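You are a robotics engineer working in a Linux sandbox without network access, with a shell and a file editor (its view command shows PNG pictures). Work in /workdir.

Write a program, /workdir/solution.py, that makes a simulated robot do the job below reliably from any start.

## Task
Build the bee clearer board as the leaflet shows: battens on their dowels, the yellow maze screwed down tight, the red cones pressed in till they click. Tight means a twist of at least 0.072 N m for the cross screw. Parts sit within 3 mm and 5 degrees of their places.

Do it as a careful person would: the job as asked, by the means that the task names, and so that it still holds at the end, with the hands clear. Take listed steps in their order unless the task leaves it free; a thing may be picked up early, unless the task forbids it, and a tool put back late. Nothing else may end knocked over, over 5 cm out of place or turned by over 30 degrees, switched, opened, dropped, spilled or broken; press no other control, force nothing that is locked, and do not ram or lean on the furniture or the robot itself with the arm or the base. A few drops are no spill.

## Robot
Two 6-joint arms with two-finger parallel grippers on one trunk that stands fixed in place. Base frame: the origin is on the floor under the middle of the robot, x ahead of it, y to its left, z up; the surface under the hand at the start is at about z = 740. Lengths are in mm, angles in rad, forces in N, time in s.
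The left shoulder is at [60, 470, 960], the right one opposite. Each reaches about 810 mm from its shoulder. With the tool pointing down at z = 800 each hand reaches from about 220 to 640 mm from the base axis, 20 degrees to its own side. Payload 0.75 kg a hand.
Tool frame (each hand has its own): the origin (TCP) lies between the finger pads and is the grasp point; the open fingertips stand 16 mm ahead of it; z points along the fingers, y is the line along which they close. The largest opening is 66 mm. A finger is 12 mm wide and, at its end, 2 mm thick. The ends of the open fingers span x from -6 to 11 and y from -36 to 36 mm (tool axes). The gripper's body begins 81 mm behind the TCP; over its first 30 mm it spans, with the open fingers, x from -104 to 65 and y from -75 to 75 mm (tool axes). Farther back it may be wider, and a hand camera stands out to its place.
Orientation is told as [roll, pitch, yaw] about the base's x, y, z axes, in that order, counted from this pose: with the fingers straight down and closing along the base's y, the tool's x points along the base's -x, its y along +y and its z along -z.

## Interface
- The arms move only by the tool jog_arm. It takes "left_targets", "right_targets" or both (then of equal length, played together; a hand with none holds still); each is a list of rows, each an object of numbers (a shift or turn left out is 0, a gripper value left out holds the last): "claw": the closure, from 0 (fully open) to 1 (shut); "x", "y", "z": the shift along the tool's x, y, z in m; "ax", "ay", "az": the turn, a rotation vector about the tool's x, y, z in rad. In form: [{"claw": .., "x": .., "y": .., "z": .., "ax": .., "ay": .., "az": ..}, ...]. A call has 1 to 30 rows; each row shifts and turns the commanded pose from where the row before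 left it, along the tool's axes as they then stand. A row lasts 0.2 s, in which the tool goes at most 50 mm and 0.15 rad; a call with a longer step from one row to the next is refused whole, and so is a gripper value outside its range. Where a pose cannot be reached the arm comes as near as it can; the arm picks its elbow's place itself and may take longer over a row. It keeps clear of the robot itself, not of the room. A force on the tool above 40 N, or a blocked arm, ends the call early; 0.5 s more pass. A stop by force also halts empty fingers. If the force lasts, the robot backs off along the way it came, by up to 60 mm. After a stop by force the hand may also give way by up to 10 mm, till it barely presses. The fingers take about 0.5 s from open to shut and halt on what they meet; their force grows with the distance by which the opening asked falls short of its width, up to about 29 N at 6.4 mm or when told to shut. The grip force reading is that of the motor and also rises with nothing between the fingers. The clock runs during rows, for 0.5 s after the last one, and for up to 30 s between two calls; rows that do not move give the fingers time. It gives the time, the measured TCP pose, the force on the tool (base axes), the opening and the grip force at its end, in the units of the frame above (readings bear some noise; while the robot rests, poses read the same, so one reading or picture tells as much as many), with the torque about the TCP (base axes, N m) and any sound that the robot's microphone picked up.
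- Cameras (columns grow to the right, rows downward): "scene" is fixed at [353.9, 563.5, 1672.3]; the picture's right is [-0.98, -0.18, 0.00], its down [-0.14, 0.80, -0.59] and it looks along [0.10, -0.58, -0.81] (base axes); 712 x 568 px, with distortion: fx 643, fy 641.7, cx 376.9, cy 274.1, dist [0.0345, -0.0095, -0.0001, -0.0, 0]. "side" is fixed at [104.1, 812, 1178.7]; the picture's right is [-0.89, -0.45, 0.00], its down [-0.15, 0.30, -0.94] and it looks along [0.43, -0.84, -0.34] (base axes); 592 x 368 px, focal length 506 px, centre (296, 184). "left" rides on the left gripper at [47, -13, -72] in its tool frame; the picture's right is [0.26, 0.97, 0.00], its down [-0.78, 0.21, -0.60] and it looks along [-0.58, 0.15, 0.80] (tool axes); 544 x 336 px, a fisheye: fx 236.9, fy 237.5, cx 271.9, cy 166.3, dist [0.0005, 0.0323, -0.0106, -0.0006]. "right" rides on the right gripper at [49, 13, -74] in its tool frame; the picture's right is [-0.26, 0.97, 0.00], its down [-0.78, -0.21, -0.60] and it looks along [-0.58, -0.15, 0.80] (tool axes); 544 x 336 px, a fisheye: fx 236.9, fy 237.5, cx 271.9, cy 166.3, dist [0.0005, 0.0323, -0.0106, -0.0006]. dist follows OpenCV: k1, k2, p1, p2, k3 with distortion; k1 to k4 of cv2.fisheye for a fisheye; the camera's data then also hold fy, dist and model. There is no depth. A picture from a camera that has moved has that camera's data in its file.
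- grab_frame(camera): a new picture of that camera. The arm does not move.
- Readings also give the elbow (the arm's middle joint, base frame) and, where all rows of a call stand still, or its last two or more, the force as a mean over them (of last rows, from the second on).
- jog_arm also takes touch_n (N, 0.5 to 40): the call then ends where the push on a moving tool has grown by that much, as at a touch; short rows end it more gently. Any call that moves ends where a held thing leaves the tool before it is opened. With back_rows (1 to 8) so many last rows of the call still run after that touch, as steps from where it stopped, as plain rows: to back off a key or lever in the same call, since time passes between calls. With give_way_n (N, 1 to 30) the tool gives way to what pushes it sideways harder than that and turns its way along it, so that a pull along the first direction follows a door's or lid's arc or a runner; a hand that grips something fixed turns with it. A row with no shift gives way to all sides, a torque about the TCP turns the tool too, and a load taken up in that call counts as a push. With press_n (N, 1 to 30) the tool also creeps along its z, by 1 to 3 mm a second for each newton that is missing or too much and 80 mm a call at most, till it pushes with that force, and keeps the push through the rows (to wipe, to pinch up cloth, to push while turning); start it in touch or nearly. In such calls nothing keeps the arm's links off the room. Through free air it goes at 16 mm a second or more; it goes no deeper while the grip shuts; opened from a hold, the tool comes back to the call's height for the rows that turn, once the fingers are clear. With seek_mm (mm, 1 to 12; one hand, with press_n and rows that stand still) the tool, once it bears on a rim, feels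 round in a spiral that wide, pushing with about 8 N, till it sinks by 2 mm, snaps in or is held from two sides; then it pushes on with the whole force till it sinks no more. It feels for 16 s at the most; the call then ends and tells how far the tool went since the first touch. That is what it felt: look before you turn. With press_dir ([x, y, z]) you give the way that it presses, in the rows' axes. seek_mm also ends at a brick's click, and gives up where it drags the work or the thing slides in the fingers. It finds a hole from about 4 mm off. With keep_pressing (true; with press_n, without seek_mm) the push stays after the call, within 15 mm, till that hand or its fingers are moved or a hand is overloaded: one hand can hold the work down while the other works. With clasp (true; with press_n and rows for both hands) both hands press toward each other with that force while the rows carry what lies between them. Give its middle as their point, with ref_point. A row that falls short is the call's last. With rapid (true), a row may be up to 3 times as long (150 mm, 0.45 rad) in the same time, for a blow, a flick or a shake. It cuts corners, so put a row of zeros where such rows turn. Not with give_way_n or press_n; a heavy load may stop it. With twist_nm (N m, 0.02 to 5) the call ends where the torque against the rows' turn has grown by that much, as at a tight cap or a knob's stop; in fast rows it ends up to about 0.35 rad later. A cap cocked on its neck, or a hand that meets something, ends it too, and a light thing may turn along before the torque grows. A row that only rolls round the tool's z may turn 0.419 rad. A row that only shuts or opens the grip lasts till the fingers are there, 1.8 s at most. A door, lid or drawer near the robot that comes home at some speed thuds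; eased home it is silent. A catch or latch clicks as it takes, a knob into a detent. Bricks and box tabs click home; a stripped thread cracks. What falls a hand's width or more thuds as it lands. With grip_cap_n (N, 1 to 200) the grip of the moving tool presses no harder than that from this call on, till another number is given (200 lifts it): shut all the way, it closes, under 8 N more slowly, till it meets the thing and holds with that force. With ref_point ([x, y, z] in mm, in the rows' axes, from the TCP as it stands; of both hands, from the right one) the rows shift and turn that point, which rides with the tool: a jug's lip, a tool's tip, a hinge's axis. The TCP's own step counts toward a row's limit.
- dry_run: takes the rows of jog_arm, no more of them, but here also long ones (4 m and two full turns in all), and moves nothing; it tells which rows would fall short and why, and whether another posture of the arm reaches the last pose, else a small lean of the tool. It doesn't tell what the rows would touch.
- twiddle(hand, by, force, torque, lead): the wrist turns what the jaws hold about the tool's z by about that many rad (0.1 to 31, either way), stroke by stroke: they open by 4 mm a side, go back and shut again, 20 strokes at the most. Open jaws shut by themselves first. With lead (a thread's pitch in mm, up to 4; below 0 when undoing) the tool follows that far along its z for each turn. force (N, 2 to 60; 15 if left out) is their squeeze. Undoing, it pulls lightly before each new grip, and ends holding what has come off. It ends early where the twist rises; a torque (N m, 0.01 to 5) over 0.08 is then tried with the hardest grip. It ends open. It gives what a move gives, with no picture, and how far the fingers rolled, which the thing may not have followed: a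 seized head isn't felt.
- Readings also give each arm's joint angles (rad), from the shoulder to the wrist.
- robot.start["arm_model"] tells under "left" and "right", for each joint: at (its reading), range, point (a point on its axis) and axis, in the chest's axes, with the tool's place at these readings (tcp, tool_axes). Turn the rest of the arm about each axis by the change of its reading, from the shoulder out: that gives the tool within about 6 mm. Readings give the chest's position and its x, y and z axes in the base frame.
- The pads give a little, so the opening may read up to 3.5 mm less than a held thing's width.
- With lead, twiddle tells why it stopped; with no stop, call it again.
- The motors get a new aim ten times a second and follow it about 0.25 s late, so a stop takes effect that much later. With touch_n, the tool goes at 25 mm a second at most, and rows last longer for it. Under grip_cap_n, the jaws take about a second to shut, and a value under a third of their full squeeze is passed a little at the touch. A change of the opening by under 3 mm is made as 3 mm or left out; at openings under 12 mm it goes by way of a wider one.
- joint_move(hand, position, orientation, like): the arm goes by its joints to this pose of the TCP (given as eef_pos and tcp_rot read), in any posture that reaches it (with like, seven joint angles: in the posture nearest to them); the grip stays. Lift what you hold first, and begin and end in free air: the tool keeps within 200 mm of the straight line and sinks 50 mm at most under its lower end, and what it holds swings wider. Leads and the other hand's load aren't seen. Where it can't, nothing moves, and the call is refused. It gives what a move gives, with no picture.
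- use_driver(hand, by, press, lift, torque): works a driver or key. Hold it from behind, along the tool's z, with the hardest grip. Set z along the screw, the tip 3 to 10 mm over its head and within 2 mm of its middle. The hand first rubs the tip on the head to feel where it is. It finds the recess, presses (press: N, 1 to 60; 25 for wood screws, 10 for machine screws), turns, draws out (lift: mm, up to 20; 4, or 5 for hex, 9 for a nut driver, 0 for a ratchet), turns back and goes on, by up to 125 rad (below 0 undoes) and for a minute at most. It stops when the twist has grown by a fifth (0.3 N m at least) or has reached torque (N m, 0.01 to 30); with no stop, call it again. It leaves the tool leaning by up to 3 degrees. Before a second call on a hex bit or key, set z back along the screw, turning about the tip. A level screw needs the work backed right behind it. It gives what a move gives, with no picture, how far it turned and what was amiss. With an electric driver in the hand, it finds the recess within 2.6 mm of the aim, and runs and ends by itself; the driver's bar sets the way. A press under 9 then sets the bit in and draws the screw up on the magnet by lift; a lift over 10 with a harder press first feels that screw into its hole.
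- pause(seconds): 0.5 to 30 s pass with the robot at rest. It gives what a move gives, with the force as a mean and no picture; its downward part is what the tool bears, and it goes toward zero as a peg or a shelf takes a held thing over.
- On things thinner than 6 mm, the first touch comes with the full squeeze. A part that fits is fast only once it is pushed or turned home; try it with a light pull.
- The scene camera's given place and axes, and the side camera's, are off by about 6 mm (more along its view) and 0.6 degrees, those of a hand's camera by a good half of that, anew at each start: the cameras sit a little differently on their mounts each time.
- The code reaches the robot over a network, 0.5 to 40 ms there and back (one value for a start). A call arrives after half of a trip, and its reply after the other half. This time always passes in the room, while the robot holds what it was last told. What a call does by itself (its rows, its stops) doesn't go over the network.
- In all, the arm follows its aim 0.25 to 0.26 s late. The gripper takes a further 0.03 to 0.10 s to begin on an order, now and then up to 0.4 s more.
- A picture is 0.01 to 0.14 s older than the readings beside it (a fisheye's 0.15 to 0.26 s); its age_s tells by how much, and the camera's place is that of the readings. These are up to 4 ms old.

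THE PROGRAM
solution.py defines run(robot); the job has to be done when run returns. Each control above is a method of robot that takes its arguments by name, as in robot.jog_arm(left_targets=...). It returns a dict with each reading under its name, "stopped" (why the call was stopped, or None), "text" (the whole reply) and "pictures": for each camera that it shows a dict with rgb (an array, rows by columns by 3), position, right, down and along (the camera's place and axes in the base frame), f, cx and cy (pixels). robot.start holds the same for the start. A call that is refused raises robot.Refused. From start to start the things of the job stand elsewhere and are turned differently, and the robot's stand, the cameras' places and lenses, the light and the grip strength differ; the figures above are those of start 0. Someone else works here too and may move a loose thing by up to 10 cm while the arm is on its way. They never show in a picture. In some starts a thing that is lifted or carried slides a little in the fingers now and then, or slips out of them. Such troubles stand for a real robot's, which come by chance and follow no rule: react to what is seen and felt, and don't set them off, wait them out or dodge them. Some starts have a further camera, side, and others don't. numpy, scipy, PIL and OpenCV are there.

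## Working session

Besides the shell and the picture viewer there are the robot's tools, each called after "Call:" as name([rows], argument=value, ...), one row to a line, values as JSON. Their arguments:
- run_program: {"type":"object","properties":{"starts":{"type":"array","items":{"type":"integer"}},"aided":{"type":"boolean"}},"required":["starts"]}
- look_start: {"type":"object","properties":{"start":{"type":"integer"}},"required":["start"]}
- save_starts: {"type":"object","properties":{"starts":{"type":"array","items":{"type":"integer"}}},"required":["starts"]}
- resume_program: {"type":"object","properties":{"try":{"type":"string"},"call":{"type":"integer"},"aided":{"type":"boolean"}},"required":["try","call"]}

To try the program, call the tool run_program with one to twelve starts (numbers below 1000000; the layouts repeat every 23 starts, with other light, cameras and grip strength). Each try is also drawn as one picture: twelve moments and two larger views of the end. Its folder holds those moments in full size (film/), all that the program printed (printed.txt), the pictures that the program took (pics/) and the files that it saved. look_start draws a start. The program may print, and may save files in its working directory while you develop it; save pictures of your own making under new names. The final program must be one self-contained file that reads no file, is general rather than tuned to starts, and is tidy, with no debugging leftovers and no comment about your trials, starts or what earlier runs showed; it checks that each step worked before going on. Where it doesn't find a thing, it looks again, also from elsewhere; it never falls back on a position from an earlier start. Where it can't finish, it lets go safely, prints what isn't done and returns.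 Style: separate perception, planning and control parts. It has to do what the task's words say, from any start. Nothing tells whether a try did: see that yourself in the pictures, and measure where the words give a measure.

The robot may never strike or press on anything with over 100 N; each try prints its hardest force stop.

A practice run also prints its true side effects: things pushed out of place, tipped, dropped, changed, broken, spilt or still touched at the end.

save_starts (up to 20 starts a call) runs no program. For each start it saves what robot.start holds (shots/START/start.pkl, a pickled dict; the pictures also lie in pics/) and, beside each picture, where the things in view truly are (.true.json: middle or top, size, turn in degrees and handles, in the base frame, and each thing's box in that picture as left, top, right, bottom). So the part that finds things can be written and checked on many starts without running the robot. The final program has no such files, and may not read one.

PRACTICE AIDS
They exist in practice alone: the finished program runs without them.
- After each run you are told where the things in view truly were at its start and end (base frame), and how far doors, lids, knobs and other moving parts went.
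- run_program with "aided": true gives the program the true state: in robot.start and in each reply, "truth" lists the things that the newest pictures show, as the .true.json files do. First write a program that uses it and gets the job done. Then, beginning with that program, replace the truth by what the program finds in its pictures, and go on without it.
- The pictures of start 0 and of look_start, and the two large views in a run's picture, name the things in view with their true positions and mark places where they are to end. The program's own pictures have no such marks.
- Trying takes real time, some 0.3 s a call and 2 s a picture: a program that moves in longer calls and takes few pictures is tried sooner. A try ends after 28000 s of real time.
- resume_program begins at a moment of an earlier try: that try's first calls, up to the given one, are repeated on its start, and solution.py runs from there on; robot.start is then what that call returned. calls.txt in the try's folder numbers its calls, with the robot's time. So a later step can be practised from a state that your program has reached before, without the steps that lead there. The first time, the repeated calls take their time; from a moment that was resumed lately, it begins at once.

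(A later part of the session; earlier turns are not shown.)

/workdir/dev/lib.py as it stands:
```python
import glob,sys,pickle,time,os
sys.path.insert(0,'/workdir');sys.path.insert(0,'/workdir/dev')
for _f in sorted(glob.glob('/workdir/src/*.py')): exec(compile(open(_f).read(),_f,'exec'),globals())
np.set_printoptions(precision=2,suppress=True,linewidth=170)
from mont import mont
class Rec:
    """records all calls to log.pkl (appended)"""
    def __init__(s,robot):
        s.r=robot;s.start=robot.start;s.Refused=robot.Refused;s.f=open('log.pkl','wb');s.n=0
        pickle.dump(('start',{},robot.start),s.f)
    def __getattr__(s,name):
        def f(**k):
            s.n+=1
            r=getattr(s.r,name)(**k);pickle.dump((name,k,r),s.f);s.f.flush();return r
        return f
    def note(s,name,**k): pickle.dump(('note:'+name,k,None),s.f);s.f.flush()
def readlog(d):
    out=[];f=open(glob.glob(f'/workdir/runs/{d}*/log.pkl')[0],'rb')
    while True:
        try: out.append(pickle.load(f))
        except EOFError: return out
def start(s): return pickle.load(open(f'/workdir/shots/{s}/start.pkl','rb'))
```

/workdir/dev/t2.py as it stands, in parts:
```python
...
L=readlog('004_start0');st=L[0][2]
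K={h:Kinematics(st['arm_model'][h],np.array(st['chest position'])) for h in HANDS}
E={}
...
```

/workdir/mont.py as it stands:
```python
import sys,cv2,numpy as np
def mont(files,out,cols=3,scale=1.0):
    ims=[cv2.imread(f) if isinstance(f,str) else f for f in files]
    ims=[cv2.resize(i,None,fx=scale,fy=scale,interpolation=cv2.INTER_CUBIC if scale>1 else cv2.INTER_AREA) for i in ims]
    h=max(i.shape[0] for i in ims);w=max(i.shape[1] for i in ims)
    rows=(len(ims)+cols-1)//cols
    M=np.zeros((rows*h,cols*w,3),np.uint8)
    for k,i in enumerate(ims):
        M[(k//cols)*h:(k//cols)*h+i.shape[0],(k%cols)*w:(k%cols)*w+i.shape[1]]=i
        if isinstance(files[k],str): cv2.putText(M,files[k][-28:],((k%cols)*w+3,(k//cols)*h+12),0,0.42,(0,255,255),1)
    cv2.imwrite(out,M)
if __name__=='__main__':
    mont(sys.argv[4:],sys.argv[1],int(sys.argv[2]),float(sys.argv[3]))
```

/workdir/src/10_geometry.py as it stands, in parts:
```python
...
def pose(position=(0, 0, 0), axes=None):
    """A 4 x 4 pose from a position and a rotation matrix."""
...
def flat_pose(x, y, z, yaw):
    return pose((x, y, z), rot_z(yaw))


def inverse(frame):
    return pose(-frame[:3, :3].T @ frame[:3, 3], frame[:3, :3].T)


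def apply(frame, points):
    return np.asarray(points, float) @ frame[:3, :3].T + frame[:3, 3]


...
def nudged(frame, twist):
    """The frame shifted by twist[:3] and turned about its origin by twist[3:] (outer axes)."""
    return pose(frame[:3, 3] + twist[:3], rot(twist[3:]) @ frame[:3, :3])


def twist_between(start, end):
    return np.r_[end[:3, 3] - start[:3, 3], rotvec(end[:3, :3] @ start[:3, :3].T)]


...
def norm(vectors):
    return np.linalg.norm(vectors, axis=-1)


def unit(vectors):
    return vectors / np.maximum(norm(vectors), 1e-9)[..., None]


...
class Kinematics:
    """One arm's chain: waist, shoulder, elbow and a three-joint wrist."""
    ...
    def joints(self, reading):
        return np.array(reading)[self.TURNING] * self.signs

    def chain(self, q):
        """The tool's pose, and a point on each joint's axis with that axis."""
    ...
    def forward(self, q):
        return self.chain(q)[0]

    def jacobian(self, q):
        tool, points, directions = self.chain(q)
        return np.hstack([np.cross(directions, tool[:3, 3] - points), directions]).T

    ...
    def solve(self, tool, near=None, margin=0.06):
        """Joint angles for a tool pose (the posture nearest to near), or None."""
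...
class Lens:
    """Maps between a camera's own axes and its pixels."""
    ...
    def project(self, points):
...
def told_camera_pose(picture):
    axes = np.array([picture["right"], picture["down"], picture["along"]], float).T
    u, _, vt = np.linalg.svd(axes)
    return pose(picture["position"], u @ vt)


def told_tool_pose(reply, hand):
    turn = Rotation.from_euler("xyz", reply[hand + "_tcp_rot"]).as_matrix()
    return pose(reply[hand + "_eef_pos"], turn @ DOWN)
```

```bash
cd /workdir; cat > dev/track0.py <<'E'
from lib import *
from scipy.optimize import least_squares
def seg(a,b,out,step=6,trim=2):
    a,b=np.array(a,float),np.array(b,float);L=norm(b-a);n=max(int((L-2*trim)/step),1)+1
    t=np.linspace(trim/L,1-trim/L,n);return np.stack([a+t[:,None]*(b-a),np.tile((b-a)/L,(n,1)),np.tile(np.array(out,float),(n,1))],1)
def circ(c,r,sign,n=24):
    a=np.arange(n)*2*np.pi/n;e=np.stack([np.cos(a),np.sin(a),0*a],1)
    return np.stack([c+r*e,np.cross(EZ,e),sign*e],1)
def board_edges(g=(260,105,170,38,13.5,15)):
    L,W,hx,hy,r,rc=g
    E=[seg((-L,s*W,0),(L,s*W,0),(0,s,0),520/70) for s in(1,-1)]+[seg((s*L,-W,0),(s*L,W,0),(s,0,0),210/32) for s in(1,-1)]
    E=[np.stack([np.linspace((-L+3,s*W,0),(L-3,s*W,0),70),np.tile(EX,(70,1)),np.tile(s*EY,(70,1))],1) for s in(1,-1)]
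    E+=[np.stack([np.linspace((s*L,-W+3,0),(s*L,W-3,0),32),np.tile(EY,(32,1)),np.tile(s*EX,(32,1))],1) for s in(1,-1)]
    E+=[circ(np.array([a*hx,b*hy,0]),r,-1) for a in(1,-1) for b in(1,-1)]+[circ(np.zeros(3),rc,-1)]
    return np.concatenate(E)
def usable(pic):
    g=cv2.GaussianBlur(pic['rgb'].astype(np.float32),(0,0),1)
    h,w=g.shape[:2];Y,X=np.mgrid[:h,:w]
    ok=np.hypot(X-pic['cx'],Y-pic['cy'])<266
    return ok
def normals(lens,T,E):
    P=apply(T,E[:,0]);uv=lens.project(P);t=unit(lens.project(P+0.2*E[:,1]@T[:3,:3].T)-uv);n=np.stack([t[:,1],-t[:,0]],1)
    o=lens.project(P+0.2*E[:,2]@T[:3,:3].T)-uv;n*=np.sign((n*o).sum(1))[:,None]
    return P,uv,t,n
def fit(lens,tone,ok,T,E,cov,rounds=(30,14,7,4,3),rng=np.random.default_rng(0),centre=None):
    """T camera<-part; twist about camera origin in camera axes"""
    T0=T.copy();info=np.linalg.inv(cov);x=np.zeros(6);C=cov
    mv=lambda x:pose(x[:3],rot(x[3:]))@T0
    for it,R in enumerate(rounds):
        T=mv(x);P,uv,t,n=normals(lens,T,E)
        vis=(P[:,2]>10)&(uv[:,0]>2)&(uv[:,0]<lens.size[0]-3)&(uv[:,1]>2)&(uv[:,1]<lens.size[1]-3)
        vis[vis]=ok[uv[vis,1].astype(int),uv[vis,0].astype(int)]
        idx=np.where(vis)[0];P,uv,t,n=P[idx],uv[idx],t[idx],n[idx]
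        s=np.arange(-R-1,R+1.01,0.5)
        prof=0
        for d in(-1,0,1):
            xy=(uv[:,None]+s[None,:,None]*n[:,None]+d*t[:,None]).astype(np.float32);prof=prof+cv2.remap(tone,xy[...,0],xy[...,1],cv2.INTER_LINEAR,borderMode=cv2.BORDER_REPLICATE)/3
        g=np.maximum(prof[:,:-4]+prof[:,1:-3]-prof[:,3:-1]-prof[:,4:],0)/2;s=s[2:-2]
        G=np.stack([((lens.project(P+0.1*e)-uv)*n).sum(1)/0.1 for e in np.eye(3)],1);J=np.hstack([G,np.cross(P,G)])
        dx=np.zeros(6)
        if R>5:
            gs=ndimage.gaussian_filter1d(np.tanh(g/40),R/8*2,axis=1);Cs=C if it==0 else Cs*0.25+C;m=np.zeros(6);Ck=Cs
            for k in range(4):
                D=rng.multivariate_normal(m,Ck,1500);j=np.clip(np.rint((D@J.T-s[0])*2).astype(int),0,len(s)-1)
                sc=gs[np.arange(len(idx)),j].sum(1);b=D[np.argsort(-sc)[:40]];m=b.mean(0);Ck=np.cov(b.T)*1.3+1e-4*Cs
            dx=m
        for sig in(R/5+0.6,R/10+0.6,0.8,0.8):
            pred=J@dx;sc=g*np.exp(-0.5*((s[None]-pred[:,None])/(2*sig))**2)*(g>=np.roll(g,1,1))*(g>=np.roll(g,-1,1))
            j=np.clip(sc.argmax(1),1,len(s)-2);ar=np.arange(len(j));a,b,c=g[ar,j-1],g[ar,j],g[ar,j+1]
            off=s[j]+0.5*np.clip(0.5*(a-c)/np.minimum(a-2*b+c,-1e-6),-1,1)
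            w=(b>12)/(1+((off-pred)/sig)**2)**2/0.5**2
            H=info+(J.T*w)@J;dx=np.linalg.solve(H,J.T@(w*off)-info@x);C=np.linalg.inv(H)
        x=x+dx
    res=off-J@dx;good=(b>12)&(np.abs(res)<1.2)
    return mv(x),C,dict(idx=idx[good],uv=(uv+off[:,None]*n)[good],n=n[good],res=res[good],all=uv,frac=good.mean())
def pics(run):
    L=readlog(run);out=[];last=None
    for n,k,r in L:
        if n in('jog_arm','start','pause'): last=r
        if n=='grab_frame' and k['camera'] in HANDS: out.append((k['camera'],r['pictures'][k['camera']],last))
    return L[0][2],out
def fingermask(ps):
    m=np.max([cv2.GaussianBlur(p['rgb'].max(2).astype(np.float32),(0,0),1) for p in ps],0)<135
    m=cv2.morphologyEx(m.astype(np.uint8),cv2.MORPH_CLOSE,np.ones((25,25)))
    return cv2.dilate(m,np.ones((9,9)))>0
if __name__=='__main__':
    allr=[];ims=[]
    for run in('004_start0','004_start9','004_start25'):
        st,ps=pics(run);b=[t for t in st['truth'] if t['name']=='clearer board'][0]
        B=flat_pose(*b['centre'][:2],749,deg(b['yaw']+180));E=board_edges()
        for h in HANDS:
            pp=[(p,r) for c,p,r in ps if c==h];fm=fingermask([p for p,r in pp]);corr=np.eye(4)
            for i,(p,r) in enumerate(pp):
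                lens=Lens(p);tone=p['rgb'].astype(np.float32)@np.float32([.35,.25,.4]);ok=usable(p)&~fm
                Cm=told_camera_pose(p);best=None
                for tr in range(4):
                    c0=corr if tr%2==0 else np.eye(4)
                    f=fit(lens,tone,ok,inverse(Cm@c0)@B,E,np.diag([8,8,8,.04,.04,.04])**2)
                    if best is None or len(f[2]['idx'])>len(best[2]['idx']): best=f
                    if f[2]['frac']>0.85: break
                T,C,d=best
                Ct=B@inverse(T)
                if d['frac']>0.75: corr=inverse(Cm)@Ct
                allr.append(dict(run=run,h=h,i=i,T=T,C=C,d=d,told=Cm,tool=told_tool_pose(r,h),q=r[h+'_joint angles'],B=B,lens=lens,reply={k:v for k,v in r.items() if k not in('truth','text')}))
                tw=twist_between(Cm,Ct)
                if i%9==0: print(run,h,i,'%.2f %d %.2f'%(d['frac'],len(d['idx']),d['res'].std()),tw[:3],np.degrees(tw[3:]),np.sqrt(np.diag(C))*[1,1,1,57,57,57])
                if i%18==3:
                    im=p['rgb'][:,:,::-1].copy();im[~ok]//=2
                    for u in d['all']: cv2.circle(im,tuple(np.rint(u).astype(int)),1,(0,0,255),-1)
                    for u in d['uv']: cv2.circle(im,tuple(np.rint(u).astype(int)),1,(0,200,0),-1)
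                    ims.append(im)
    print(np.sort([round(a['d']['frac'],2) for a in allr])[::8])
    pickle.dump(allr,open('dev/cal0.pkl','wb'));mont(ims,'v/a.png',3,1)
E
time python3 dev/track0.py
```

```text
004_start0 left 0 0.85 128 0.40 [-10.66  -2.39   4.16] [-1.24 -1.18 -1.  ] [1.03 0.52 0.48 0.09 0.18 0.08]
004_start0 left 9 0.92 188 0.32 [-13.02  -9.79  11.84] [-1.17 -0.47 -0.71] [0.83 0.44 0.54 0.07 0.11 0.04]
004_start0 left 18 0.87 160 0.37 [-6.83 -2.11 12.32] [-0.7  -0.63 -0.11] [0.42 0.74 0.3  0.13 0.09 0.09]
004_start0 left 27 0.84 181 0.33 [-11.69   2.83   4.53] [-0.69 -1.92 -0.16] [0.41 0.56 0.15 0.09 0.07 0.09]
004_start0 right 0 0.91 120 0.35 [ 0.77  2.46 -3.12] [-3.48 -1.02  2.9 ] [0.48 0.45 0.19 0.1  0.09 0.05]
004_start0 right 9 0.97 275 0.39 [7.05 3.45 2.71] [-2.9   0.25  3.31] [0.43 0.61 0.29 0.09 0.08 0.07]
004_start0 right 18 0.86 129 0.37 [-0.78  3.13 -2.92] [-3.57 -0.93  2.82] [0.47 0.47 0.23 0.09 0.1  0.07]
004_start0 right 27 0.88 126 0.32 [ 2.83  1.98 -1.13] [-3.31 -0.57  2.77] [0.33 0.56 0.18 0.13 0.07 0.04]
004_start9 left 0 0.95 279 0.38 [-4.15 -0.88 -2.76] [-0.15 -2.66 -0.44] [0.22 0.45 0.15 0.06 0.04 0.07]
004_start9 left 9 0.91 269 0.36 [-4.19 -2.26 -2.38] [-0.47 -2.17 -0.95] [0.21 0.42 0.15 0.06 0.04 0.06]
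004_start9 left 18 0.88 199 0.41 [-4.14 -2.16 -1.08] [-0.38 -1.76 -1.36] [0.45 0.58 0.14 0.09 0.07 0.1 ]
004_start9 left 27 0.97 300 0.33 [-5.53 -0.2  -3.  ] [-0.02 -2.7  -0.5 ] [0.62 0.39 0.49 0.05 0.07 0.09]
004_start9 right 0 0.90 118 0.35 [-0.6   2.02 -3.23] [-2.07 -1.39  1.16] [0.49 0.44 0.19 0.1  0.09 0.05]
004_start9 right 9 0.88 198 0.38 [ 2.13  2.24 -2.14] [-2.06 -1.51  0.75] [0.63 0.95 0.2  0.15 0.1  0.06]
004_start9 right 18 0.89 244 0.41 [ 2.43  4.1  -0.14] [-2.37 -0.2   1.23] [0.43 0.32 0.16 0.06 0.07 0.08]
004_start9 right 27 0.92 149 0.31 [ 2.17 -1.74  3.38] [-1.14 -0.3   2.01] [0.79 0.72 0.75 0.12 0.15 0.06]
004_start25 left 0 0.82 141 0.30 [-2.41  4.53  7.16] [-1.68  0.33  0.27] [0.39 0.32 0.19 0.07 0.07 0.03]
004_start25 left 9 0.86 155 0.27 [ 0.89  4.62 10.21] [-1.77  0.62  0.55] [0.93 0.79 0.43 0.12 0.14 0.07]
004_start25 left 18 0.92 140 0.35 [ 4.88  8.87 10.78] [-1.89  0.45  0.46] [1.07 1.25 0.64 0.17 0.17 0.11]
004_start25 left 27 0.85 157 0.33 [-7.87 -0.22  5.74] [-1.4  0.8  0.1] [0.83 0.67 0.63 0.1  0.13 0.04]
004_start25 right 0 0.87 195 0.33 [  7.79 -10.68   9.05] [-1.89  2.56 -4.65] [0.57 0.39 0.39 0.06 0.08 0.04]
004_start25 right 9 0.89 151 0.33 [11.14 -7.65 12.73] [-0.88  4.59 -1.88] [0.53 0.82 0.24 0.14 0.08 0.06]
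004_start25 right 18 0.91 77 0.29 [ 3.05 -9.13  6.55] [-1.45  2.98 -3.93] [0.61 0.81 0.52 0.18 0.18 0.07]
004_start25 right 27 0.81 183 0.32 [ 7.08 -6.92  6.88] [-0.12  3.15 -1.84] [0.32 0.43 0.18 0.09 0.07 0.07]
[0.51 0.81 0.83 0.84 0.85 0.85 0.86 0.86 0.87 0.87 0.87 0.88 0.88 0.89 0.89 0.9  0.9  0.91 0.92 0.92 0.93 0.94 0.94 0.95 0.95 0.96 0.97]
real	0m24.324s
user	0m43.803s
sys	0m1.205s
```

View /workdir/v/a.png

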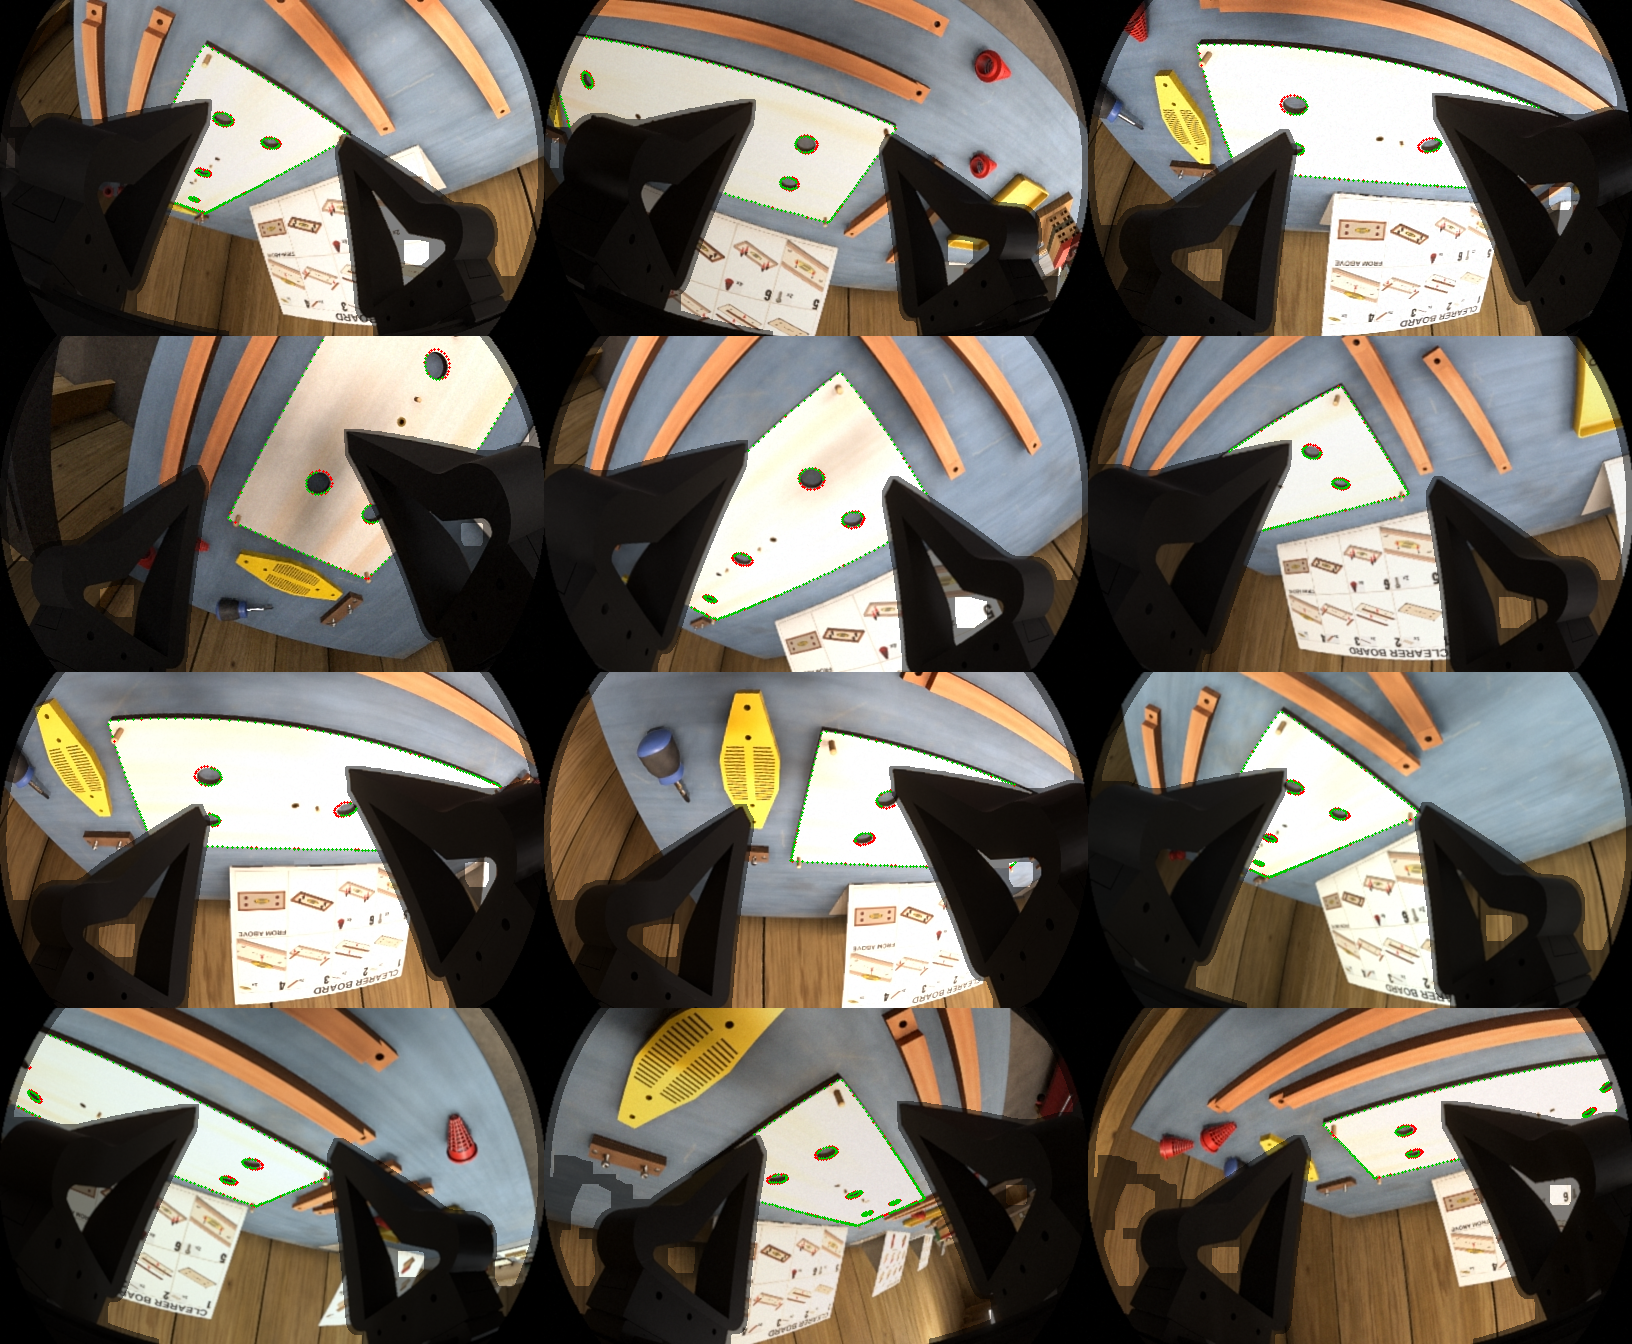

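```bash
cd /workdir; export OMP_NUM_THREADS=1; cat > dev/t5.py <<'E'
from track0 import *
A=pickle.load(open('dev/cal0.pkl','rb'))
g=np.array([260,105,170,38,13,14.])
cache={}
for rep in range(2):
    E=board_edges(g)
    for run in('004_start0','004_start9','004_start25'):
        st,ps=pics(run)
        for h in HANDS:
            pp=[(p,r) for c,p,r in ps if c==h];fm=fingermask([p for p,r in pp])
            for a in A:
                if a['run']==run and a['h']==h:
                    p=pp[a['i']][0];tone=p['rgb'].astype(np.float32)@np.float32([.35,.25,.4])
                    a['T'],a['C'],a['d']=fit(a['lens'],tone,usable(p)&~fm,a['T'],E,np.diag([8,8,8,.04,.04,.04])**2,rounds=(4,3,3))
    # schur
    def system(sel):
        H=0;bb=0
        for a in sel:
            if a['d']['frac']<0.8: continue
            d=a['d'];lens=a['lens'];T=a['T']
            def r(x):
                P=apply(pose(x[:3],rot(x[3:6]))@T,board_edges(g+np.r_[0,x[6:11]])[d['idx'],0]);uv=lens.project(P)
                rr=norm(uv-lens.centre)[:,None]/240
                uv=uv+(uv-lens.centre)*(x[12]+x[13]*rr**2)+x[14:16]
                return ((uv-d['uv'])*d['n']).sum(1)+x[11]
            r0=r(np.zeros(16));J=np.stack([(r(e*1e-4)-r0)/1e-4 for e in np.eye(16)],1)
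            Q=np.eye(len(r0))-J[:,:6]@np.linalg.pinv(J[:,:6]);Jg=Q@J[:,6:];H=H+Jg.T@Jg;bb=bb-Jg.T@r0
        return H,bb
    np.set_printoptions(precision=3)
    for run in('004_start0','004_start9','004_start25'):
        for h in HANDS:
            H,b=system([a for a in A if a['run']==run and a['h']==h]);print(run,h,np.linalg.solve(H,b),np.linalg.solve(H[:6,:6],b[:6]))
    H,b=system(A);x=np.linalg.solve(H[:6,:6],b[:6]);print(g[1:]+x[:5],x[5],np.mean([a['d']['res'].std() for a in A]),np.mean([a['d']['frac'] for a in A]));g[1:]+=x[:5]
pickle.dump(A,open('dev/cal1.pkl','wb'))
E
python3 dev/t5.py | tail -7
```

```text
004_start0 left [-0.118 -0.072 -0.048 -0.058 -0.108  0.343 -0.002 -0.001 -1.296 -0.242] [-0.056 -0.081 -0.04  -0.099 -0.172  0.314]
004_start0 right [-0.031  0.183  0.022  0.275  0.297  0.528  0.    -0.    -0.295 -0.367] [-0.03   0.196  0.023  0.278  0.301  0.531]
004_start9 left [-0.07  -0.082 -0.058 -0.174 -0.329  0.348 -0.003 -0.001 -1.348 -0.266] [-0.047 -0.114 -0.071 -0.221 -0.416  0.314]
004_start9 right [ 0.009  0.207  0.047  0.238  0.261  0.521 -0.    -0.    -0.427  0.198] [0.005 0.193 0.044 0.236 0.259 0.52 ]
004_start25 left [-0.078 -0.026 -0.019 -0.208 -0.294  0.385 -0.004 -0.001 -1.291 -0.387] [ 0.005 -0.095 -0.022 -0.289 -0.421  0.333]
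004_start25 right [-0.003  0.069  0.021  0.044 -0.015  0.442 -0.001  0.    -0.066  0.294] [ 0.002  0.047  0.018  0.028 -0.042  0.43 ]
[104.795 170.225  38.03   12.945  13.896] 0.40540222722160496 0.27280617174062355 0.9867153860774963
```

```bash
cd /workdir; export OMP_NUM_THREADS=1; cat > dev/t6.py <<'E'
from track0 import *
A=pickle.load(open('dev/cal1.pkl','rb'))
st=start(0);K={h:Kinematics(st['arm_model'][h],np.array(st['chest position'])) for h in HANDS}
def gravity(k,q):
    tool,P,D=k.chain(q)
    coms=[(1,0.5*(P[1]+P[2]),0.8),(2,0.5*(P[2]+P[3]),0.9),(4,P[3]+90*tool[:3,2]-10*tool[:3,0],0.85)]
    t=np.zeros(6)
    for last,c,m in coms:
        for j in range(6):
            if j<=last or last==4: t[j]+=np.cross(c-P[j],[0,0,-9.81*m])@D[j]/1000
    return t
for a in A:
    a['qq']=K[a['h']].solve(a['tool'],K[a['h']].joints(a['q']),0);a['g']=gravity(K[a['h']],a['qq'])
for i,a in enumerate(A): a['dir']=np.sign(a['qq']-A[i-1]['qq']) if a['i']>0 else np.zeros(6)
def feats(a,mode):
    F=[np.eye(6)]
    if 'g' in mode: F.append(np.diag(a['g'])[:,1:5]*0.2)
    if 's' in mode: F.append(np.diag(np.tanh(a['g']/0.03))[:,3:5])
    if 'd' in mode: F.append(np.diag(a['dir']))
    if 'k' in mode: F.append(np.diag(a['qq']-[0,.5,1.3,0,1.2,0]))
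    return np.hstack(F)
if __name__=='__main__':
  for run in('004_start0','004_start9','004_start25'):
    S=[a for a in A if a['run']==run and a['d']['frac']>0.9]
    for mode in('','g','gs','gd','gsd','gsdk'):
        n=feats(S[0],mode).shape[1]
        def res(x,raw=False):
            B=nudged(S[0]['B'],np.r_[x[:3],0,0,x[3]]);out=[]
            for a in S:
                y=x[4:].reshape(2,-1)[HANDS.index(a['h'])];k=K[a['h']]
                tool=k.forward(a['qq']+feats(a,mode)@y[6:]);cam=tool@pose(y[:3],rot(y[3:6]))@inverse(a['tool'])@a['told']
                true=B@inverse(a['T']);tt=true@inverse(cam)@tool
                out.append(twist_between(tool,tt)*[1,1,1,200,200,200])
            if raw: return np.array(out)
            y=x[4:].reshape(2,-1)
            return np.r_[np.ravel(out),x[:4]*[3,3,3,200],y[:,:3].ravel()/3,y[:,3:6].ravel()/0.005,y[:,6:].ravel()/0.05]
        r=least_squares(res,np.zeros(4+2*(6+n)),loss='soft_l1',x_scale='jac',max_nfev=6);o=res(r.x,True)
        print(run,mode,'rms',o.std(0)*[1,1,1,5,5,5])
        if mode in('gsd',):
            print(r.x[:4])
            for y in r.x[4:].reshape(2,-1): print('  mount',y[:3],y[3:6]*1000,'\n  off',y[6:12]*1000,'g',y[12:16]*200,'s',y[16:18]*1000,'d',y[18:]*1000)
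E
time python3 dev/t6.py
```

```text
004_start0  rms [ 1.58  1.24  1.29 18.4  13.03  6.55]
004_start0 g rms [ 1.6   1.32  1.41 18.6  12.29  7.16]
004_start0 gs rms [ 1.56  1.37  1.4  18.56 12.14  7.21]
004_start0 gd rms [ 1.56  1.25  1.33 18.36 11.86  6.88]
004_start0 gsd rms [ 1.53  1.29  1.32 18.33 11.59  6.97]
[ 1.07 -0.73 -0.22 -0.01]
  mount [ 5.43 -4.35 -3.55] [ 1.05 -4.28  1.83] 
  off [-5.65 -5.7  -1.18  0.65 -2.44  2.08] g [-0.71 -0.33  9.22  0.49] s [ 2.35 -0.96] d [ 1.07 -0.15 -0.34 -1.48 -0.04 -0.73]
  mount [-2.65  0.06  0.17] [ 2.6  -0.73 -7.82] 
  off [  2.5    1.16  -2.02 -20.57  -0.61 -31.62] g [  0.17  -0.51 -20.14   0.09] s [-3.76 -0.33] d [ 0.48 -0.8  -0.43 -0.42  0.21  0.87]
004_start0 gsdk rms [ 1.62  1.16  1.6  17.43 11.33  8.23]
004_start9  rms [ 1.27  0.98  1.15 11.77  7.01  5.55]
004_start9 g rms [ 1.12  1.03  1.03 11.62  6.65  6.22]
004_start9 gs rms [ 1.1   1.14  1.01 11.18  6.88  6.28]
004_start9 gd rms [ 1.15  1.02  1.05 11.64  6.89  5.56]
004_start9 gsd rms [ 1.14  1.14  1.02 11.27  7.04  5.5 ]
[ 0.87 -0.46  0.46 -0.  ]
  mount [ 1.82 -2.79  0.58] [ -7.38 -11.64  13.85] 
  off [-5.2   0.49  0.49  0.91 -9.19 17.73] g [  0.09   0.13  11.16 -14.72] s [ 3.24 -7.46] d [ 0.48  0.01 -0.18 -0.67 -0.31 -1.7 ]
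  mount [-1.51 -0.51  0.48] [ 1.13 -7.05 -2.88] 
  off [  3.49   0.37  -1.53 -17.53  -4.98  -4.71] g [ 0.13 -0.41 -5.3  -0.51] s [1.82 0.26] d [ 0.4   0.01 -0.16 -1.32 -0.17 -1.89]
004_start9 gsdk rms [ 1.17  1.01  0.91 10.79  7.06  4.37]
004_start25  rms [ 1.65  2.25  1.35 16.68 21.96 10.95]
004_start25 g rms [ 1.53  1.88  1.24 14.16 22.01 12.53]
004_start25 gs rms [ 1.5   1.86  1.24 13.29 21.97 13.57]
004_start25 gd rms [ 1.53  1.75  1.22 13.96 22.23 12.49]
004_start25 gsd rms [ 1.52  1.8   1.21 13.25 22.26 13.26]
[-0.3   0.05 -0.9  -0.  ]
  mount [ 1.54  3.53 -3.31] [ 5.93 -3.46 -2.44] 
  off [ 3.01 -1.96 -1.1  -9.74 -2.33 -2.76] g [-0.2  -0.28 10.05 -5.17] s [ 2.11 -1.49] d [-0.11  0.5  -0.01 -1.88  0.02 -1.41]
  mount [-1.18 -7.65 -2.13] [-4.5   9.77  9.03] 
  off [-10.97  -1.97   0.63   2.13  16.7   13.05] g [ -0.33   0.14 -15.74  22.09] s [-5.6   4.42] d [-1.5  -0.41  0.21  1.54 -0.82 -0.72]
004_start25 gsdk rms [ 1.56  1.34  1.14 12.19 22.88 10.  ]
real	1m54.918s
user	1m54.719s
sys	0m0.148s
```

```bash
cd /workdir; export OMP_NUM_THREADS=1; cat > dev/t7.py <<'E'
from t6 import *
np.set_printoptions(precision=1)
for run in('004_start0','004_start9','004_start25'):
  for h in HANDS:
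    S=[a for a in A if a['run']==run and a['h']==h and a['d']['frac']>0.9]
    B=nudged(S[0]['B'],np.array({'004_start0':[1,-.7,0,0,0,-0.005],'004_start9':[.8,-.4,0,0,0,-0.003],'004_start25':[0,0,0,0,0,0]}[run]))
    W=[];Tl=[];Q=[];JJ=[]
    for a in S:
        tt=B@inverse(a['T'])@inverse(a['told'])@a['tool'];w=twist_between(a['tool'],tt)*[1,1,1,1e3,1e3,1e3];R=a['tool'][:3,:3]
        W.append(w);Tl.append(np.r_[w[:3]@R,w[3:]@R]);Q.append(a['qq'])
        if run=='004_start25' and h=='right' : print(np.round(a['qq'],1),a['tool'][:3,3],w,Tl[-1])
    W,Tl,Q=map(np.array,(W,Tl,Q))
    print(run,h,'base',W.mean(0),W.std(0),'tool',Tl.mean(0),Tl.std(0))
    for nm,Y in(('base',W),('tool',Tl)):
        X=np.c_[np.ones(len(Q)),Q];c=np.linalg.lstsq(X,Y,rcond=None)[0];r=Y-X@c
        X2=np.c_[np.ones(len(Q)),np.sin(Q),np.cos(Q)];r2=Y-X2@np.linalg.lstsq(X2,Y,rcond=None)[0]
        print('   lin',nm,r.std(0)*np.sqrt(len(Q)/(len(Q)-7)),r2.std(0)*np.sqrt(len(Q)/(len(Q)-13)))
E
time python3 dev/t7.py
```

```text
004_start0 left base [ -5.9  -3.5   9.9 -14.4 -18.2 -10.8] [2.1 4.3 1.6 6.6 4.4 5.2] tool [  2.   -6.3 -10.7   5.  -17.3  10.7] [ 2.2  1.9  1.9 16.1  6.2  2.9]
   lin base [0.8 0.6 0.6 2.2 2.1 1.5] [0.4 0.6 0.3 1.2 1.6 1.2]
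   lin tool [0.8 0.6 0.5 2.1 6.1 1. ] [0.5 0.5 0.4 1.9 1.2 1. ]
004_start0 right base [  4.6  -0.3   0.6 -54.3 -10.   47.7] [ 2.1  2.5  2.3  5.4 15.2 11. ] tool [ -4.9  -0.4   0.   21.3 -12.8 -47.2] [ 1.6  2.8  1.6 26.  43.4 17.2]
   lin base [1.1 1.1 0.8 2.5 2.4 1.6] [0.5 0.5 0.5 1.6 1.9 1.5]
   lin tool [ 1.   1.5  0.9 26.5  8.   2.5] [0.5 0.9 0.6 2.9 4.1 1.3]
004_start9 left base [ -3.5  -4.4  -2.1  -9.3 -28.2 -31.4] [ 1.2  2.   1.2  6.3 11.2  9. ] tool [  0.8  -5.    1.9  -5.8 -20.7  35.4] [ 3.   1.9  1.1 18.3  7.3  2.6]
   lin base [0.5 0.5 0.7 4.5 2.5 1.9] [0.4 0.4 0.5 2.5 2.7 1.6]
   lin tool [1.2 0.7 0.6 3.4 6.3 1.9] [0.6 0.5 0.6 2.2 2.3 1.6]
004_start9 right base [  3.   -0.2  -0.3 -28.7 -18.6  19.9] [ 1.9  2.1  2.  11.8  8.8  8.6] tool [ -3.   -1.    0.6   9.2  -9.9 -18.4] [ 1.5  2.6  1.5 23.4 26.1 10.5]
   lin base [1.1 0.8 0.8 2.9 3.7 2.1] [0.6 0.5 0.6 2.2 2.3 1.5]
   lin tool [ 1.2  1.2  0.7 15.6  8.7  2.8] [0.6 0.9 0.6 2.6 3.1 1.6]
004_start25 left base [  1.    4.    6.3 -29.5   0.2   9.3] [4.3 1.7 1.3 3.1 7.1 7. ] tool [  0.5   4.9  -7.1  13.6 -12.8 -14. ] [ 1.1  1.7  1.1 13.6 17.4  5.8]
   lin base [0.6 0.8 0.8 1.8 2.1 1.7] [0.5 0.6 0.7 1.2 1.8 1.8]
   lin tool [0.6 0.9 0.6 5.9 4.7 1. ] [0.3 0.7 0.6 2.2 1.6 1.1]
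[ 0.8  0.3  1.8 -0.7  0.7  1.3] [ 443.1 -183.9  885.2] [  5.2 -20.4   4.7 -30.   41.8 -78.5] [ -7.7 -20.2  -0.6  69.2  40.6  48.7]
[ 0.6  0.4  1.7 -0.1  0.7  0.2] [ 497.7 -205.6  873.4] [  4.4 -14.9   2.9 -12.9  74.6 -48.5] [  0.4 -15.4  -3.4   3.3  73.6  51.5]
[0.3 0.7 0.9 0.  1.6 0. ] [ 559.3 -312.6  954.8] [  2.7 -10.1   6.6   5.2  73.6 -26.9] [  0.8 -10.4  -6.7 -28.1  68.8  25.4]
[-0.   0.5  1.8  0.6  0.8 -1.6] [ 515.2 -389.4  840.3] [  6.8  -0.8   7.8  46.3  55.3 -14.2] [ -5.5  -6.4  -6.2 -54.8 -20.6  44.5]
[ 0.6  0.3  1.8 -0.1  0.8  0.2] [ 451.6 -204.8  901.4] [  5.1 -13.3   4.5 -15.1  77.2 -46.5] [ -0.1 -14.1  -4.8  -5.   75.5  51.2]
[ 0.6  0.1  2.  -0.1  0.6  0.2] [ 424.4 -248.   906.7] [  4.  -13.1   2.5 -16.7  78.8 -48.1] [  0.8 -13.5  -3.2   2.2  77.9  52.1]
[ 0.3  0.6  1.3  0.1  1.3 -1. ] [ 542.6 -296.4  900.1] [  5.8  -5.8   6.    5.3  68.2 -30.1] [  3.2  -7.2  -6.4 -63.7  15.5  35.9]
[-0.1  0.4  1.6  0.5  1.1 -1.7] [ 516.7 -421.1  888.4] [  6.1   0.4   7.3  44.3  54.1 -12.6] [ -4.9  -5.7  -5.9 -51.5 -30.8  38.1]
[ 0.5  0.7  1.2 -0.   1.3  1.5] [ 535.7 -244.9  862.7] [ -5.8 -10.1   6.4  -3.2  69.8 -35.5] [ -6.2 -10.   -6.2  63.7  31.1  33.5]
[0.5 0.7 1.  0.  1.4 0.1] [ 526.4 -194.6  919.9] [  5.  -12.5   6.7 -10.8  75.4 -30.6] [  0.3 -13.4  -6.7 -19.6  73.3  31.5]
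[ 0.2  0.6  1.2  0.3  1.2 -1.1] [ 581.4 -335.2  905.6] [  4.8  -5.3   5.1  19.2  67.6 -18.5] [  1.6  -6.4  -5.8 -62.5   8.1  36.3]
[ 0.7  0.5  1.5 -0.3  1.   1.1] [ 477.8 -181.5  858.1] [  0.9 -17.    5.2 -19.9  66.2 -55.3] [ -6.4 -16.3  -3.4  49.9  59.4  42.6]
[ 0.3  0.7  1.1  0.   1.3 -0.5] [ 576.3 -324.   881. ] [  3.9  -8.6   6.1   8.   73.  -31.6] [  2.6  -9.   -6.3 -53.5  49.   33.6]
[ 0.   0.7  1.2  0.4  1.3 -1.6] [ 579.8 -387.4  880.8] [  5.3  -1.5   7.2  32.8  58.5 -10.4] [ -1.8  -5.1  -7.2 -51.7 -29.4  32.7]
[ 0.1  0.8  1.   0.3  1.3 -1.3] [ 619.8 -340.3  865.5] [  4.8  -4.9   6.5  23.8  64.7 -13. ] [  1.3  -5.7  -7.4 -60.6  -8.7  34.2]
[0.4 0.8 0.8 0.2 1.5 1.4] [ 542.1 -198.5  901.9] [ -2.7 -13.4   8.2   2.9  78.3 -15.2] [ -7.3 -10.3  -9.8  56.5  49.9  26.3]
[ 0.2  0.3  1.9  0.1  0.7 -0.2] [ 501.  -349.5  862.8] [  1.5  -9.3   1.4  15.8  69.1 -38.2] [  1.7  -9.1  -2.1 -27.6  56.8  49.9]
[ 0.4  0.9  0.7  0.   1.5 -0. ] [ 590.8 -223.8  871.9] [  2.6 -13.    5.2  -4.6  74.3 -27.8] [  3.2 -12.8  -5.4 -27.5  68.5  29.4]
[ 0.7  0.6  1.5 -0.5  1.1  1.7] [ 493.5 -226.8  856.3] [ -3.3 -15.2   4.7 -21.8  50.  -67.1] [ -9.2 -13.3  -0.4  74.7  22.3  37.5]
[ 0.3  0.5  1.4  0.2  1.1 -0.7] [ 536.3 -313.7  910. ] [  4.7  -6.9   5.5  12.1  73.8 -26.3] [  1.4  -7.8  -6.1 -59.   33.5  41.1]
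[ 0.4  0.2  2.1 -0.2  0.5  0.4] [ 450.1 -325.8  859.7] [  2.1 -14.5  -1.   -5.2  62.5 -54.5] [  0.  -14.6   0.9  17.9  62.3  52. ]
[ 0.9  0.2  2.  -0.8  0.8  1.6] [ 384.4 -206.1  881.5] [  6.3 -21.5   4.2 -32.5  29.5 -77.3] [-10.3 -20.3   1.6  72.1  24.3  46. ]
[ 0.3  0.7  1.3  0.4  1.  -1.4] [ 549.6 -236.4  842.9] [  7.4  -5.2   7.2  14.6  69.9 -16.4] [  1.6  -7.8  -8.4 -59.8  -8.6  41.4]
[ 0.8  0.7  1.4 -0.6  1.   1.6] [ 475.5 -156.1  832.5] [  0.3 -18.1   5.4 -27.2  47.3 -69.7] [-10.4 -15.8  -0.4  73.4  29.2  40. ]
[ 0.   0.8  1.   0.3  1.3 -1.4] [ 619.1 -393.1  893.8] [  3.5  -3.3   6.5  25.6  60.1 -13.9] [  0.2  -4.1  -7.  -57.2 -10.6  32.9]
[ 0.5  0.6  1.4 -0.   1.   0.3] [ 516.4 -249.6  861.7] [  2.2 -12.9   5.4  -4.7  75.7 -42. ] [ -0.5 -13.   -5.5  -3.7  75.2  43.1]
[0.4 0.8 0.9 0.  1.5 0. ] [ 558.2 -252.3  879.3] [  3.9 -11.3   7.3  -2.4  72.9 -30.5] [  1.2 -11.9  -7.2 -27.1  68.5  28.8]
[ 0.4  0.8  0.9 -0.   1.4 -0.6] [ 564.5 -266.3  853.4] [  5.8  -8.    6.8  -1.9  69.3 -32.8] [  3.9  -9.2  -6.7 -58.4  39.9  29.6]
[0.5 0.8 0.9 0.1 1.5 1.4] [ 548.  -213.6  884.5] [ -3.9 -11.9   7.7   1.1  76.3 -23.7] [ -6.8 -10.2  -8.1  60.   44.6  28.2]
[0.3 0.8 1.2 0.  1.3 0.3] [ 552.6 -300.1  832.9] [  0.5 -11.6   6.4   8.2  71.8 -35.1] [  0.3 -11.6  -6.5 -12.8  71.3  34.8]
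[ 0.2  0.5  1.4  0.4  0.9 -1. ] [ 565.1 -292.5  894.3] [  6.3  -7.1   4.9  20.4  70.  -16.5] [  0.6  -8.9  -5.9 -57.5  17.1  44.6]
[ 0.6  0.9  0.7 -0.1  1.5  0.8] [ 549.8 -152.2  906.2] [  0.2 -16.4   5.8  -8.3  73.3 -28.3] [ -3.6 -16.1  -5.5  23.6  70.7  26.2]
[ 0.5  0.9  0.8 -0.   1.5  1.4] [ 559.2 -206.   887.6] [ -4.9 -12.8   6.   -0.8  71.6 -28.4] [ -7.5 -11.7  -5.7  58.5  42.1  27. ]
[ 0.2  0.7  1.   0.3  1.3 -1.4] [ 592.3 -299.1  898.5] [  5.9  -4.8   6.4  16.3  67.  -12.1] [  2.   -6.1  -7.6 -60.8 -11.   32.9]
[0.4 0.8 1.1 0.  1.4 0.5] [ 555.8 -280.4  865.4] [ -0.1 -12.4   6.8   5.1  72.4 -30.6] [ -0.9 -12.3  -7.    1.   72.2  31.6]
[ 0.5  0.7  1.2 -0.   1.2  0.4] [ 520.6 -196.2  858.2] [  3.1 -13.6   5.8 -11.4  73.1 -37.6] [ -1.6 -13.8  -5.8   3.4  73.9  37.6]
004_start25 right base [  2.8 -10.6   5.6   2.2  66.9 -34. ] [ 3.4  5.3  1.8 18.8 10.8 18.3] tool [ -1.8 -11.1  -5.2  -7.6  38.2  37.6] [ 4.1  4.   2.6 48.2 33.5  8.1]
   lin base [1.1 1.3 0.9 3.1 7.2 2. ] [0.9 0.7 0.6 2.  1.9 1.3]
   lin tool [ 2.6  1.6  1.  12.9 25.4  1.2] [0.6 0.8 0.8 1.9 2.4 0.7]
real	0m1.255s
user	0m1.017s
sys	0m0.171s
```

```bash
cd /workdir; export OMP_NUM_THREADS=1; cat > dev/t8.py <<'E'
from t6 import *
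np.set_printoptions(precision=1)
def skew(v): return np.array([[0,-v[2],v[1]],[v[2],0,-v[0]],[-v[1],v[0],0]])
def design(a,mode):
    k=K[a['h']];tool,P,D=k.chain(a['qq']);J=k.jacobian(a['qq']);R=tool[:3,:3];Z=np.zeros((3,3))
    cols=[np.block([[R,Z],[Z,R]]),J];pri=[[3,3,3,.006,.006,.006],[.06]*6];nm=['mount','off']
    if 'g' in mode: cols.append((J*a['g'])[:,1:5]);pri.append([.02,.02,.1,.1]);nm.append('g')
    if 's' in mode: cols.append((J*np.tanh(a['g']/0.03))[:,3:5]);pri.append([.02]*2);nm.append('s')
    if 'd' in mode: cols.append(J*a['dir']);pri.append([.01]*6);nm.append('d')
    if 'k' in mode: cols.append(J*(a['qq']-[0,.5,1.3,0,1.2,0]));pri.append([.02]*6);nm.append('k')
    if 'b' in mode:
        cols.append(np.block([[np.eye(3),-skew(tool[:3,3]-k.shoulder)],[Z,np.eye(3)]])[:,:5]);pri.append([4,4,4,.02,.02]);nm.append('base')
    if 'l' in mode:
        cols.append(np.stack([np.r_[unit(P[2]-P[1]),0,0,0],np.r_[unit(P[3]-P[2]),0,0,0]],1));pri.append([3,3]);nm.append('len')
    return np.hstack(cols),np.concatenate(pri),[(n,c.shape[1]) for n,c in zip(nm,cols)]
for run in('004_start0','004_start9','004_start25'):
    S=[a for a in A if a['run']==run and a['d']['frac']>0.9]
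    for mode in('','g','gs','gd','gb','gk','gsdbl','gsdblk'):
        _,pri,nm=design(S[0],mode);n=len(pri);Xs=[];ys=[];Ws=[]
        for a in S:
            tt=a['B']@inverse(a['T'])@inverse(a['told'])@a['tool'];y=twist_between(a['tool'],tt)
            X=np.zeros((6,4+2*n));X[:3,:3]=-np.eye(3);X[:3,3]=-np.cross(EZ,tt[:3,3]-a['B'][:3,3]);X[5,3]=-1
            i=4+n*HANDS.index(a['h']);X[:,i:i+n]=design(a,mode)[0];Xs.append(X);ys.append(y)
        w=np.tile([1.5,1.5,1.5,500,500,500],len(S));X=np.vstack(Xs);y=np.concatenate(ys);p=np.r_[.3,.3,.5,.005,pri,pri]
        x=np.linalg.solve((X.T*w**2)@X+np.diag(1/p**2),X.T@(w**2*y));r=(y-X@x).reshape(-1,6)
        print(run,mode,r.std(0)*[1,1,1,1e3,1e3,1e3])
        if mode in('g','gsdblk'):
            for hh in range(2):
                i=4+n*hh;s=''
                for name,m in nm:
                    v=x[i:i+m];pp=p[i:i+m];s+=f' {name} {np.where(pp<1,v*1000,v)}';i+=m
                print('    ',s.replace('  ',' ').replace('  ',' '))
E
time python3 dev/t8.py
```

```text
004_start0  [0.6 0.8 0.9 1.8 2.6 1.5]
004_start0 g [0.6 0.7 0.9 1.7 2.6 1.5]
      mount [ 3.8 -2.8 -7.4 5.3 -1.8 0. ] off [-10.3 -3.1 -3.1 7.2 -21.1 0.5] g [-0.7 2.8 11.7 -2.1]
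      mount [-2.9 -0.7 -1.9 -3.2 -5.2 -0. ] off [ 19.6 24.3 -13.2 -58.7 22.5 -4. ] g [-0.7 -2.3 -4.4 -2.1]
004_start0 gs [0.6 0.7 0.9 1.7 2.6 1.5]
004_start0 gd [0.6 0.7 0.9 1.7 2.4 1.4]
004_start0 gb [0.4 0.4 0.5 1.4 1.9 1.4]
004_start0 gk [0.5 0.6 0.9 1.8 2.4 1.5]
004_start0 gsdbl [0.3 0.4 0.5 1.4 1.8 1.3]
004_start0 gsdblk [0.3 0.4 0.4 1.3 1.7 1.1]
      mount [ 3.5 -2.1 -9.3 2.8 -3.5 0.1] off [ -3.1 -7.4 -3.4 15.3 -19.6 5.8] g [-0.2 -1.2 6.2 12.2] s [0.5 0.1] d [ 0. -0.1 -0.4 -0.9 0.2 -0.7] k [-3.1 -0.2 0.8 2.3 2.7 -2. ] base [-6. -2.2 1.6 1.4 16.9] len [-1. -0.2]
      mount [-2.5 -1.6 -1.2 -5.1 -5.2 -0.1] off [ 19.7 8.6 -2.7 -56. 16.9 -9.4] g [ 1. -2.5 -8.8 7.8] s [ 0.7 -0.2] d [-0.3 -0.1 -0.2 -0.6 -0.3 -0.8] k [ -5.5 -11.1 -3.6 -2.9 2.5 -0.6] base [ 0.1 2.6 2.7 -3.1 -2.8] len [0.5 1.6]
004_start9  [0.6 0.6 0.8 2.  3.3 2. ]
004_start9 g [0.6 0.6 0.8 2.  3.2 2. ]
      mount [ 2.5 -1.2 1.8 -4.1 -1. 0.3] off [ -5.9 -7.9 12.9 2.9 -33.4 32.7] g [ 0.8 -1.3 -3.9 -1. ]
      mount [-2.3 -1.7 0.2 -0. 1.4 0.2] off [ 15.3 5.8 -2.5 -41.5 -13. 19.7] g [-0.4 0.7 3.2 -0.6]
004_start9 gs [0.6 0.7 0.8 1.9 3.2 2. ]
004_start9 gd [0.6 0.6 0.7 2.  3.1 1.9]
004_start9 gb [0.5 0.5 0.7 1.6 2.7 2. ]
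004_start9 gk [0.6 0.6 0.7 2.1 3.1 2. ]
004_start9 gsdbl [0.5 0.4 0.7 1.5 2.5 1.8]
004_start9 gsdblk [0.5 0.4 0.7 1.5 2.4 1.8]
      mount [ 1.8 -0.6 -0.4 -0.2 -0.3 0.4] off [ -1.2 13.1 -5.8 0.1 -31.7 39.5] g [ 0.4 -0.7 -5.8 9.4] s [ 0.4 -1.3] d [ 0.1 -0.2 -0.4 -0.5 0.2 -0.8] k [-5.4 0.4 4. -2.5 4.6 -1.5] base [-7.5 -2. 0.9 0.3 -6.1] len [-0.7 -1.5]
      mount [-2.5 -2.1 0.8 -1.3 0.6 0.1] off [ 13.4 -18.4 18.2 -40.1 -12.7 13.9] g [ 2.9 -5.8 3.8 24.3] s [-0.4 -1.3] d [-0.3 -0.2 -0.3 -0.9 0. -0.9] k [ -5. -23.4 -4.7 2. 6.2 -0.6] base [-4.7 1.6 2.2 -2.7 1.5] len [0.5 1.7]
004_start25  [0.9 0.9 1.3 1.7 2.7 1.6]
004_start25 g [0.9 0.9 1.  2.  3.  1.4]
      mount [ 1.8 5. -5.9 4.9 -1.4 0.1] off [ 3.7 -6.9 -5.2 -23.1 -20.7 5.5] g [ 0.5 2.7 -0.4 4.7]
      mount [-2.8 -6.3 -7.9 1.8 7.2 0.1] off [-21.5 33.8 -20.4 30.1 67.6 12.1] g [-1.4 -2.2 -8.7 -3.2]
004_start25 gs [0.9 0.9 1.  2.  3.  1.4]
004_start25 gd [0.9 0.9 1.  2.  3.  1.4]
004_start25 gb [0.4 0.7 0.7 1.6 2.6 1.5]
004_start25 gk [0.7 0.8 1.1 1.9 2.8 1.6]
004_start25 gsdbl [0.4 0.6 0.7 1.5 2.5 1.3]
004_start25 gsdblk [0.4 0.6 0.7 1.5 2.5 1.3]
      mount [ 1.1 4.1 -7.2 0.4 -0.3 -0. ] off [ -0.1 19.6 -22.4 -20.1 -18.8 -1. ] g [ 0.3 0.6 -10. 5. ] s [0.4 1. ] d [-0.2 -0.2 -0.2 -0.5 0.5 -0.1] k [-5.5 -1.7 5. -6.4 2.5 -2.6] base [-2.6 4.3 2.2 -5.8 0.7] len [ 1.2 -2.4]
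      mount [-1.7 -6.7 -7.2 2.8 4.1 0.1] off [-17.4 24.9 -15.9 26.5 62.8 8.6] g [-2. 1.8 -8.8 9.1] s [ 1.2 -0.6] d [-0.2 -0.3 -0.1 -0.4 0.3 -0.7] k [-3.1 8.2 0.1 -4. 1.5 -0.5] base [7.7 2.5 1.6 4.5 2.1] len [-0.7 0.2]
real	0m1.513s
user	0m1.417s
sys	0m0.081s
```

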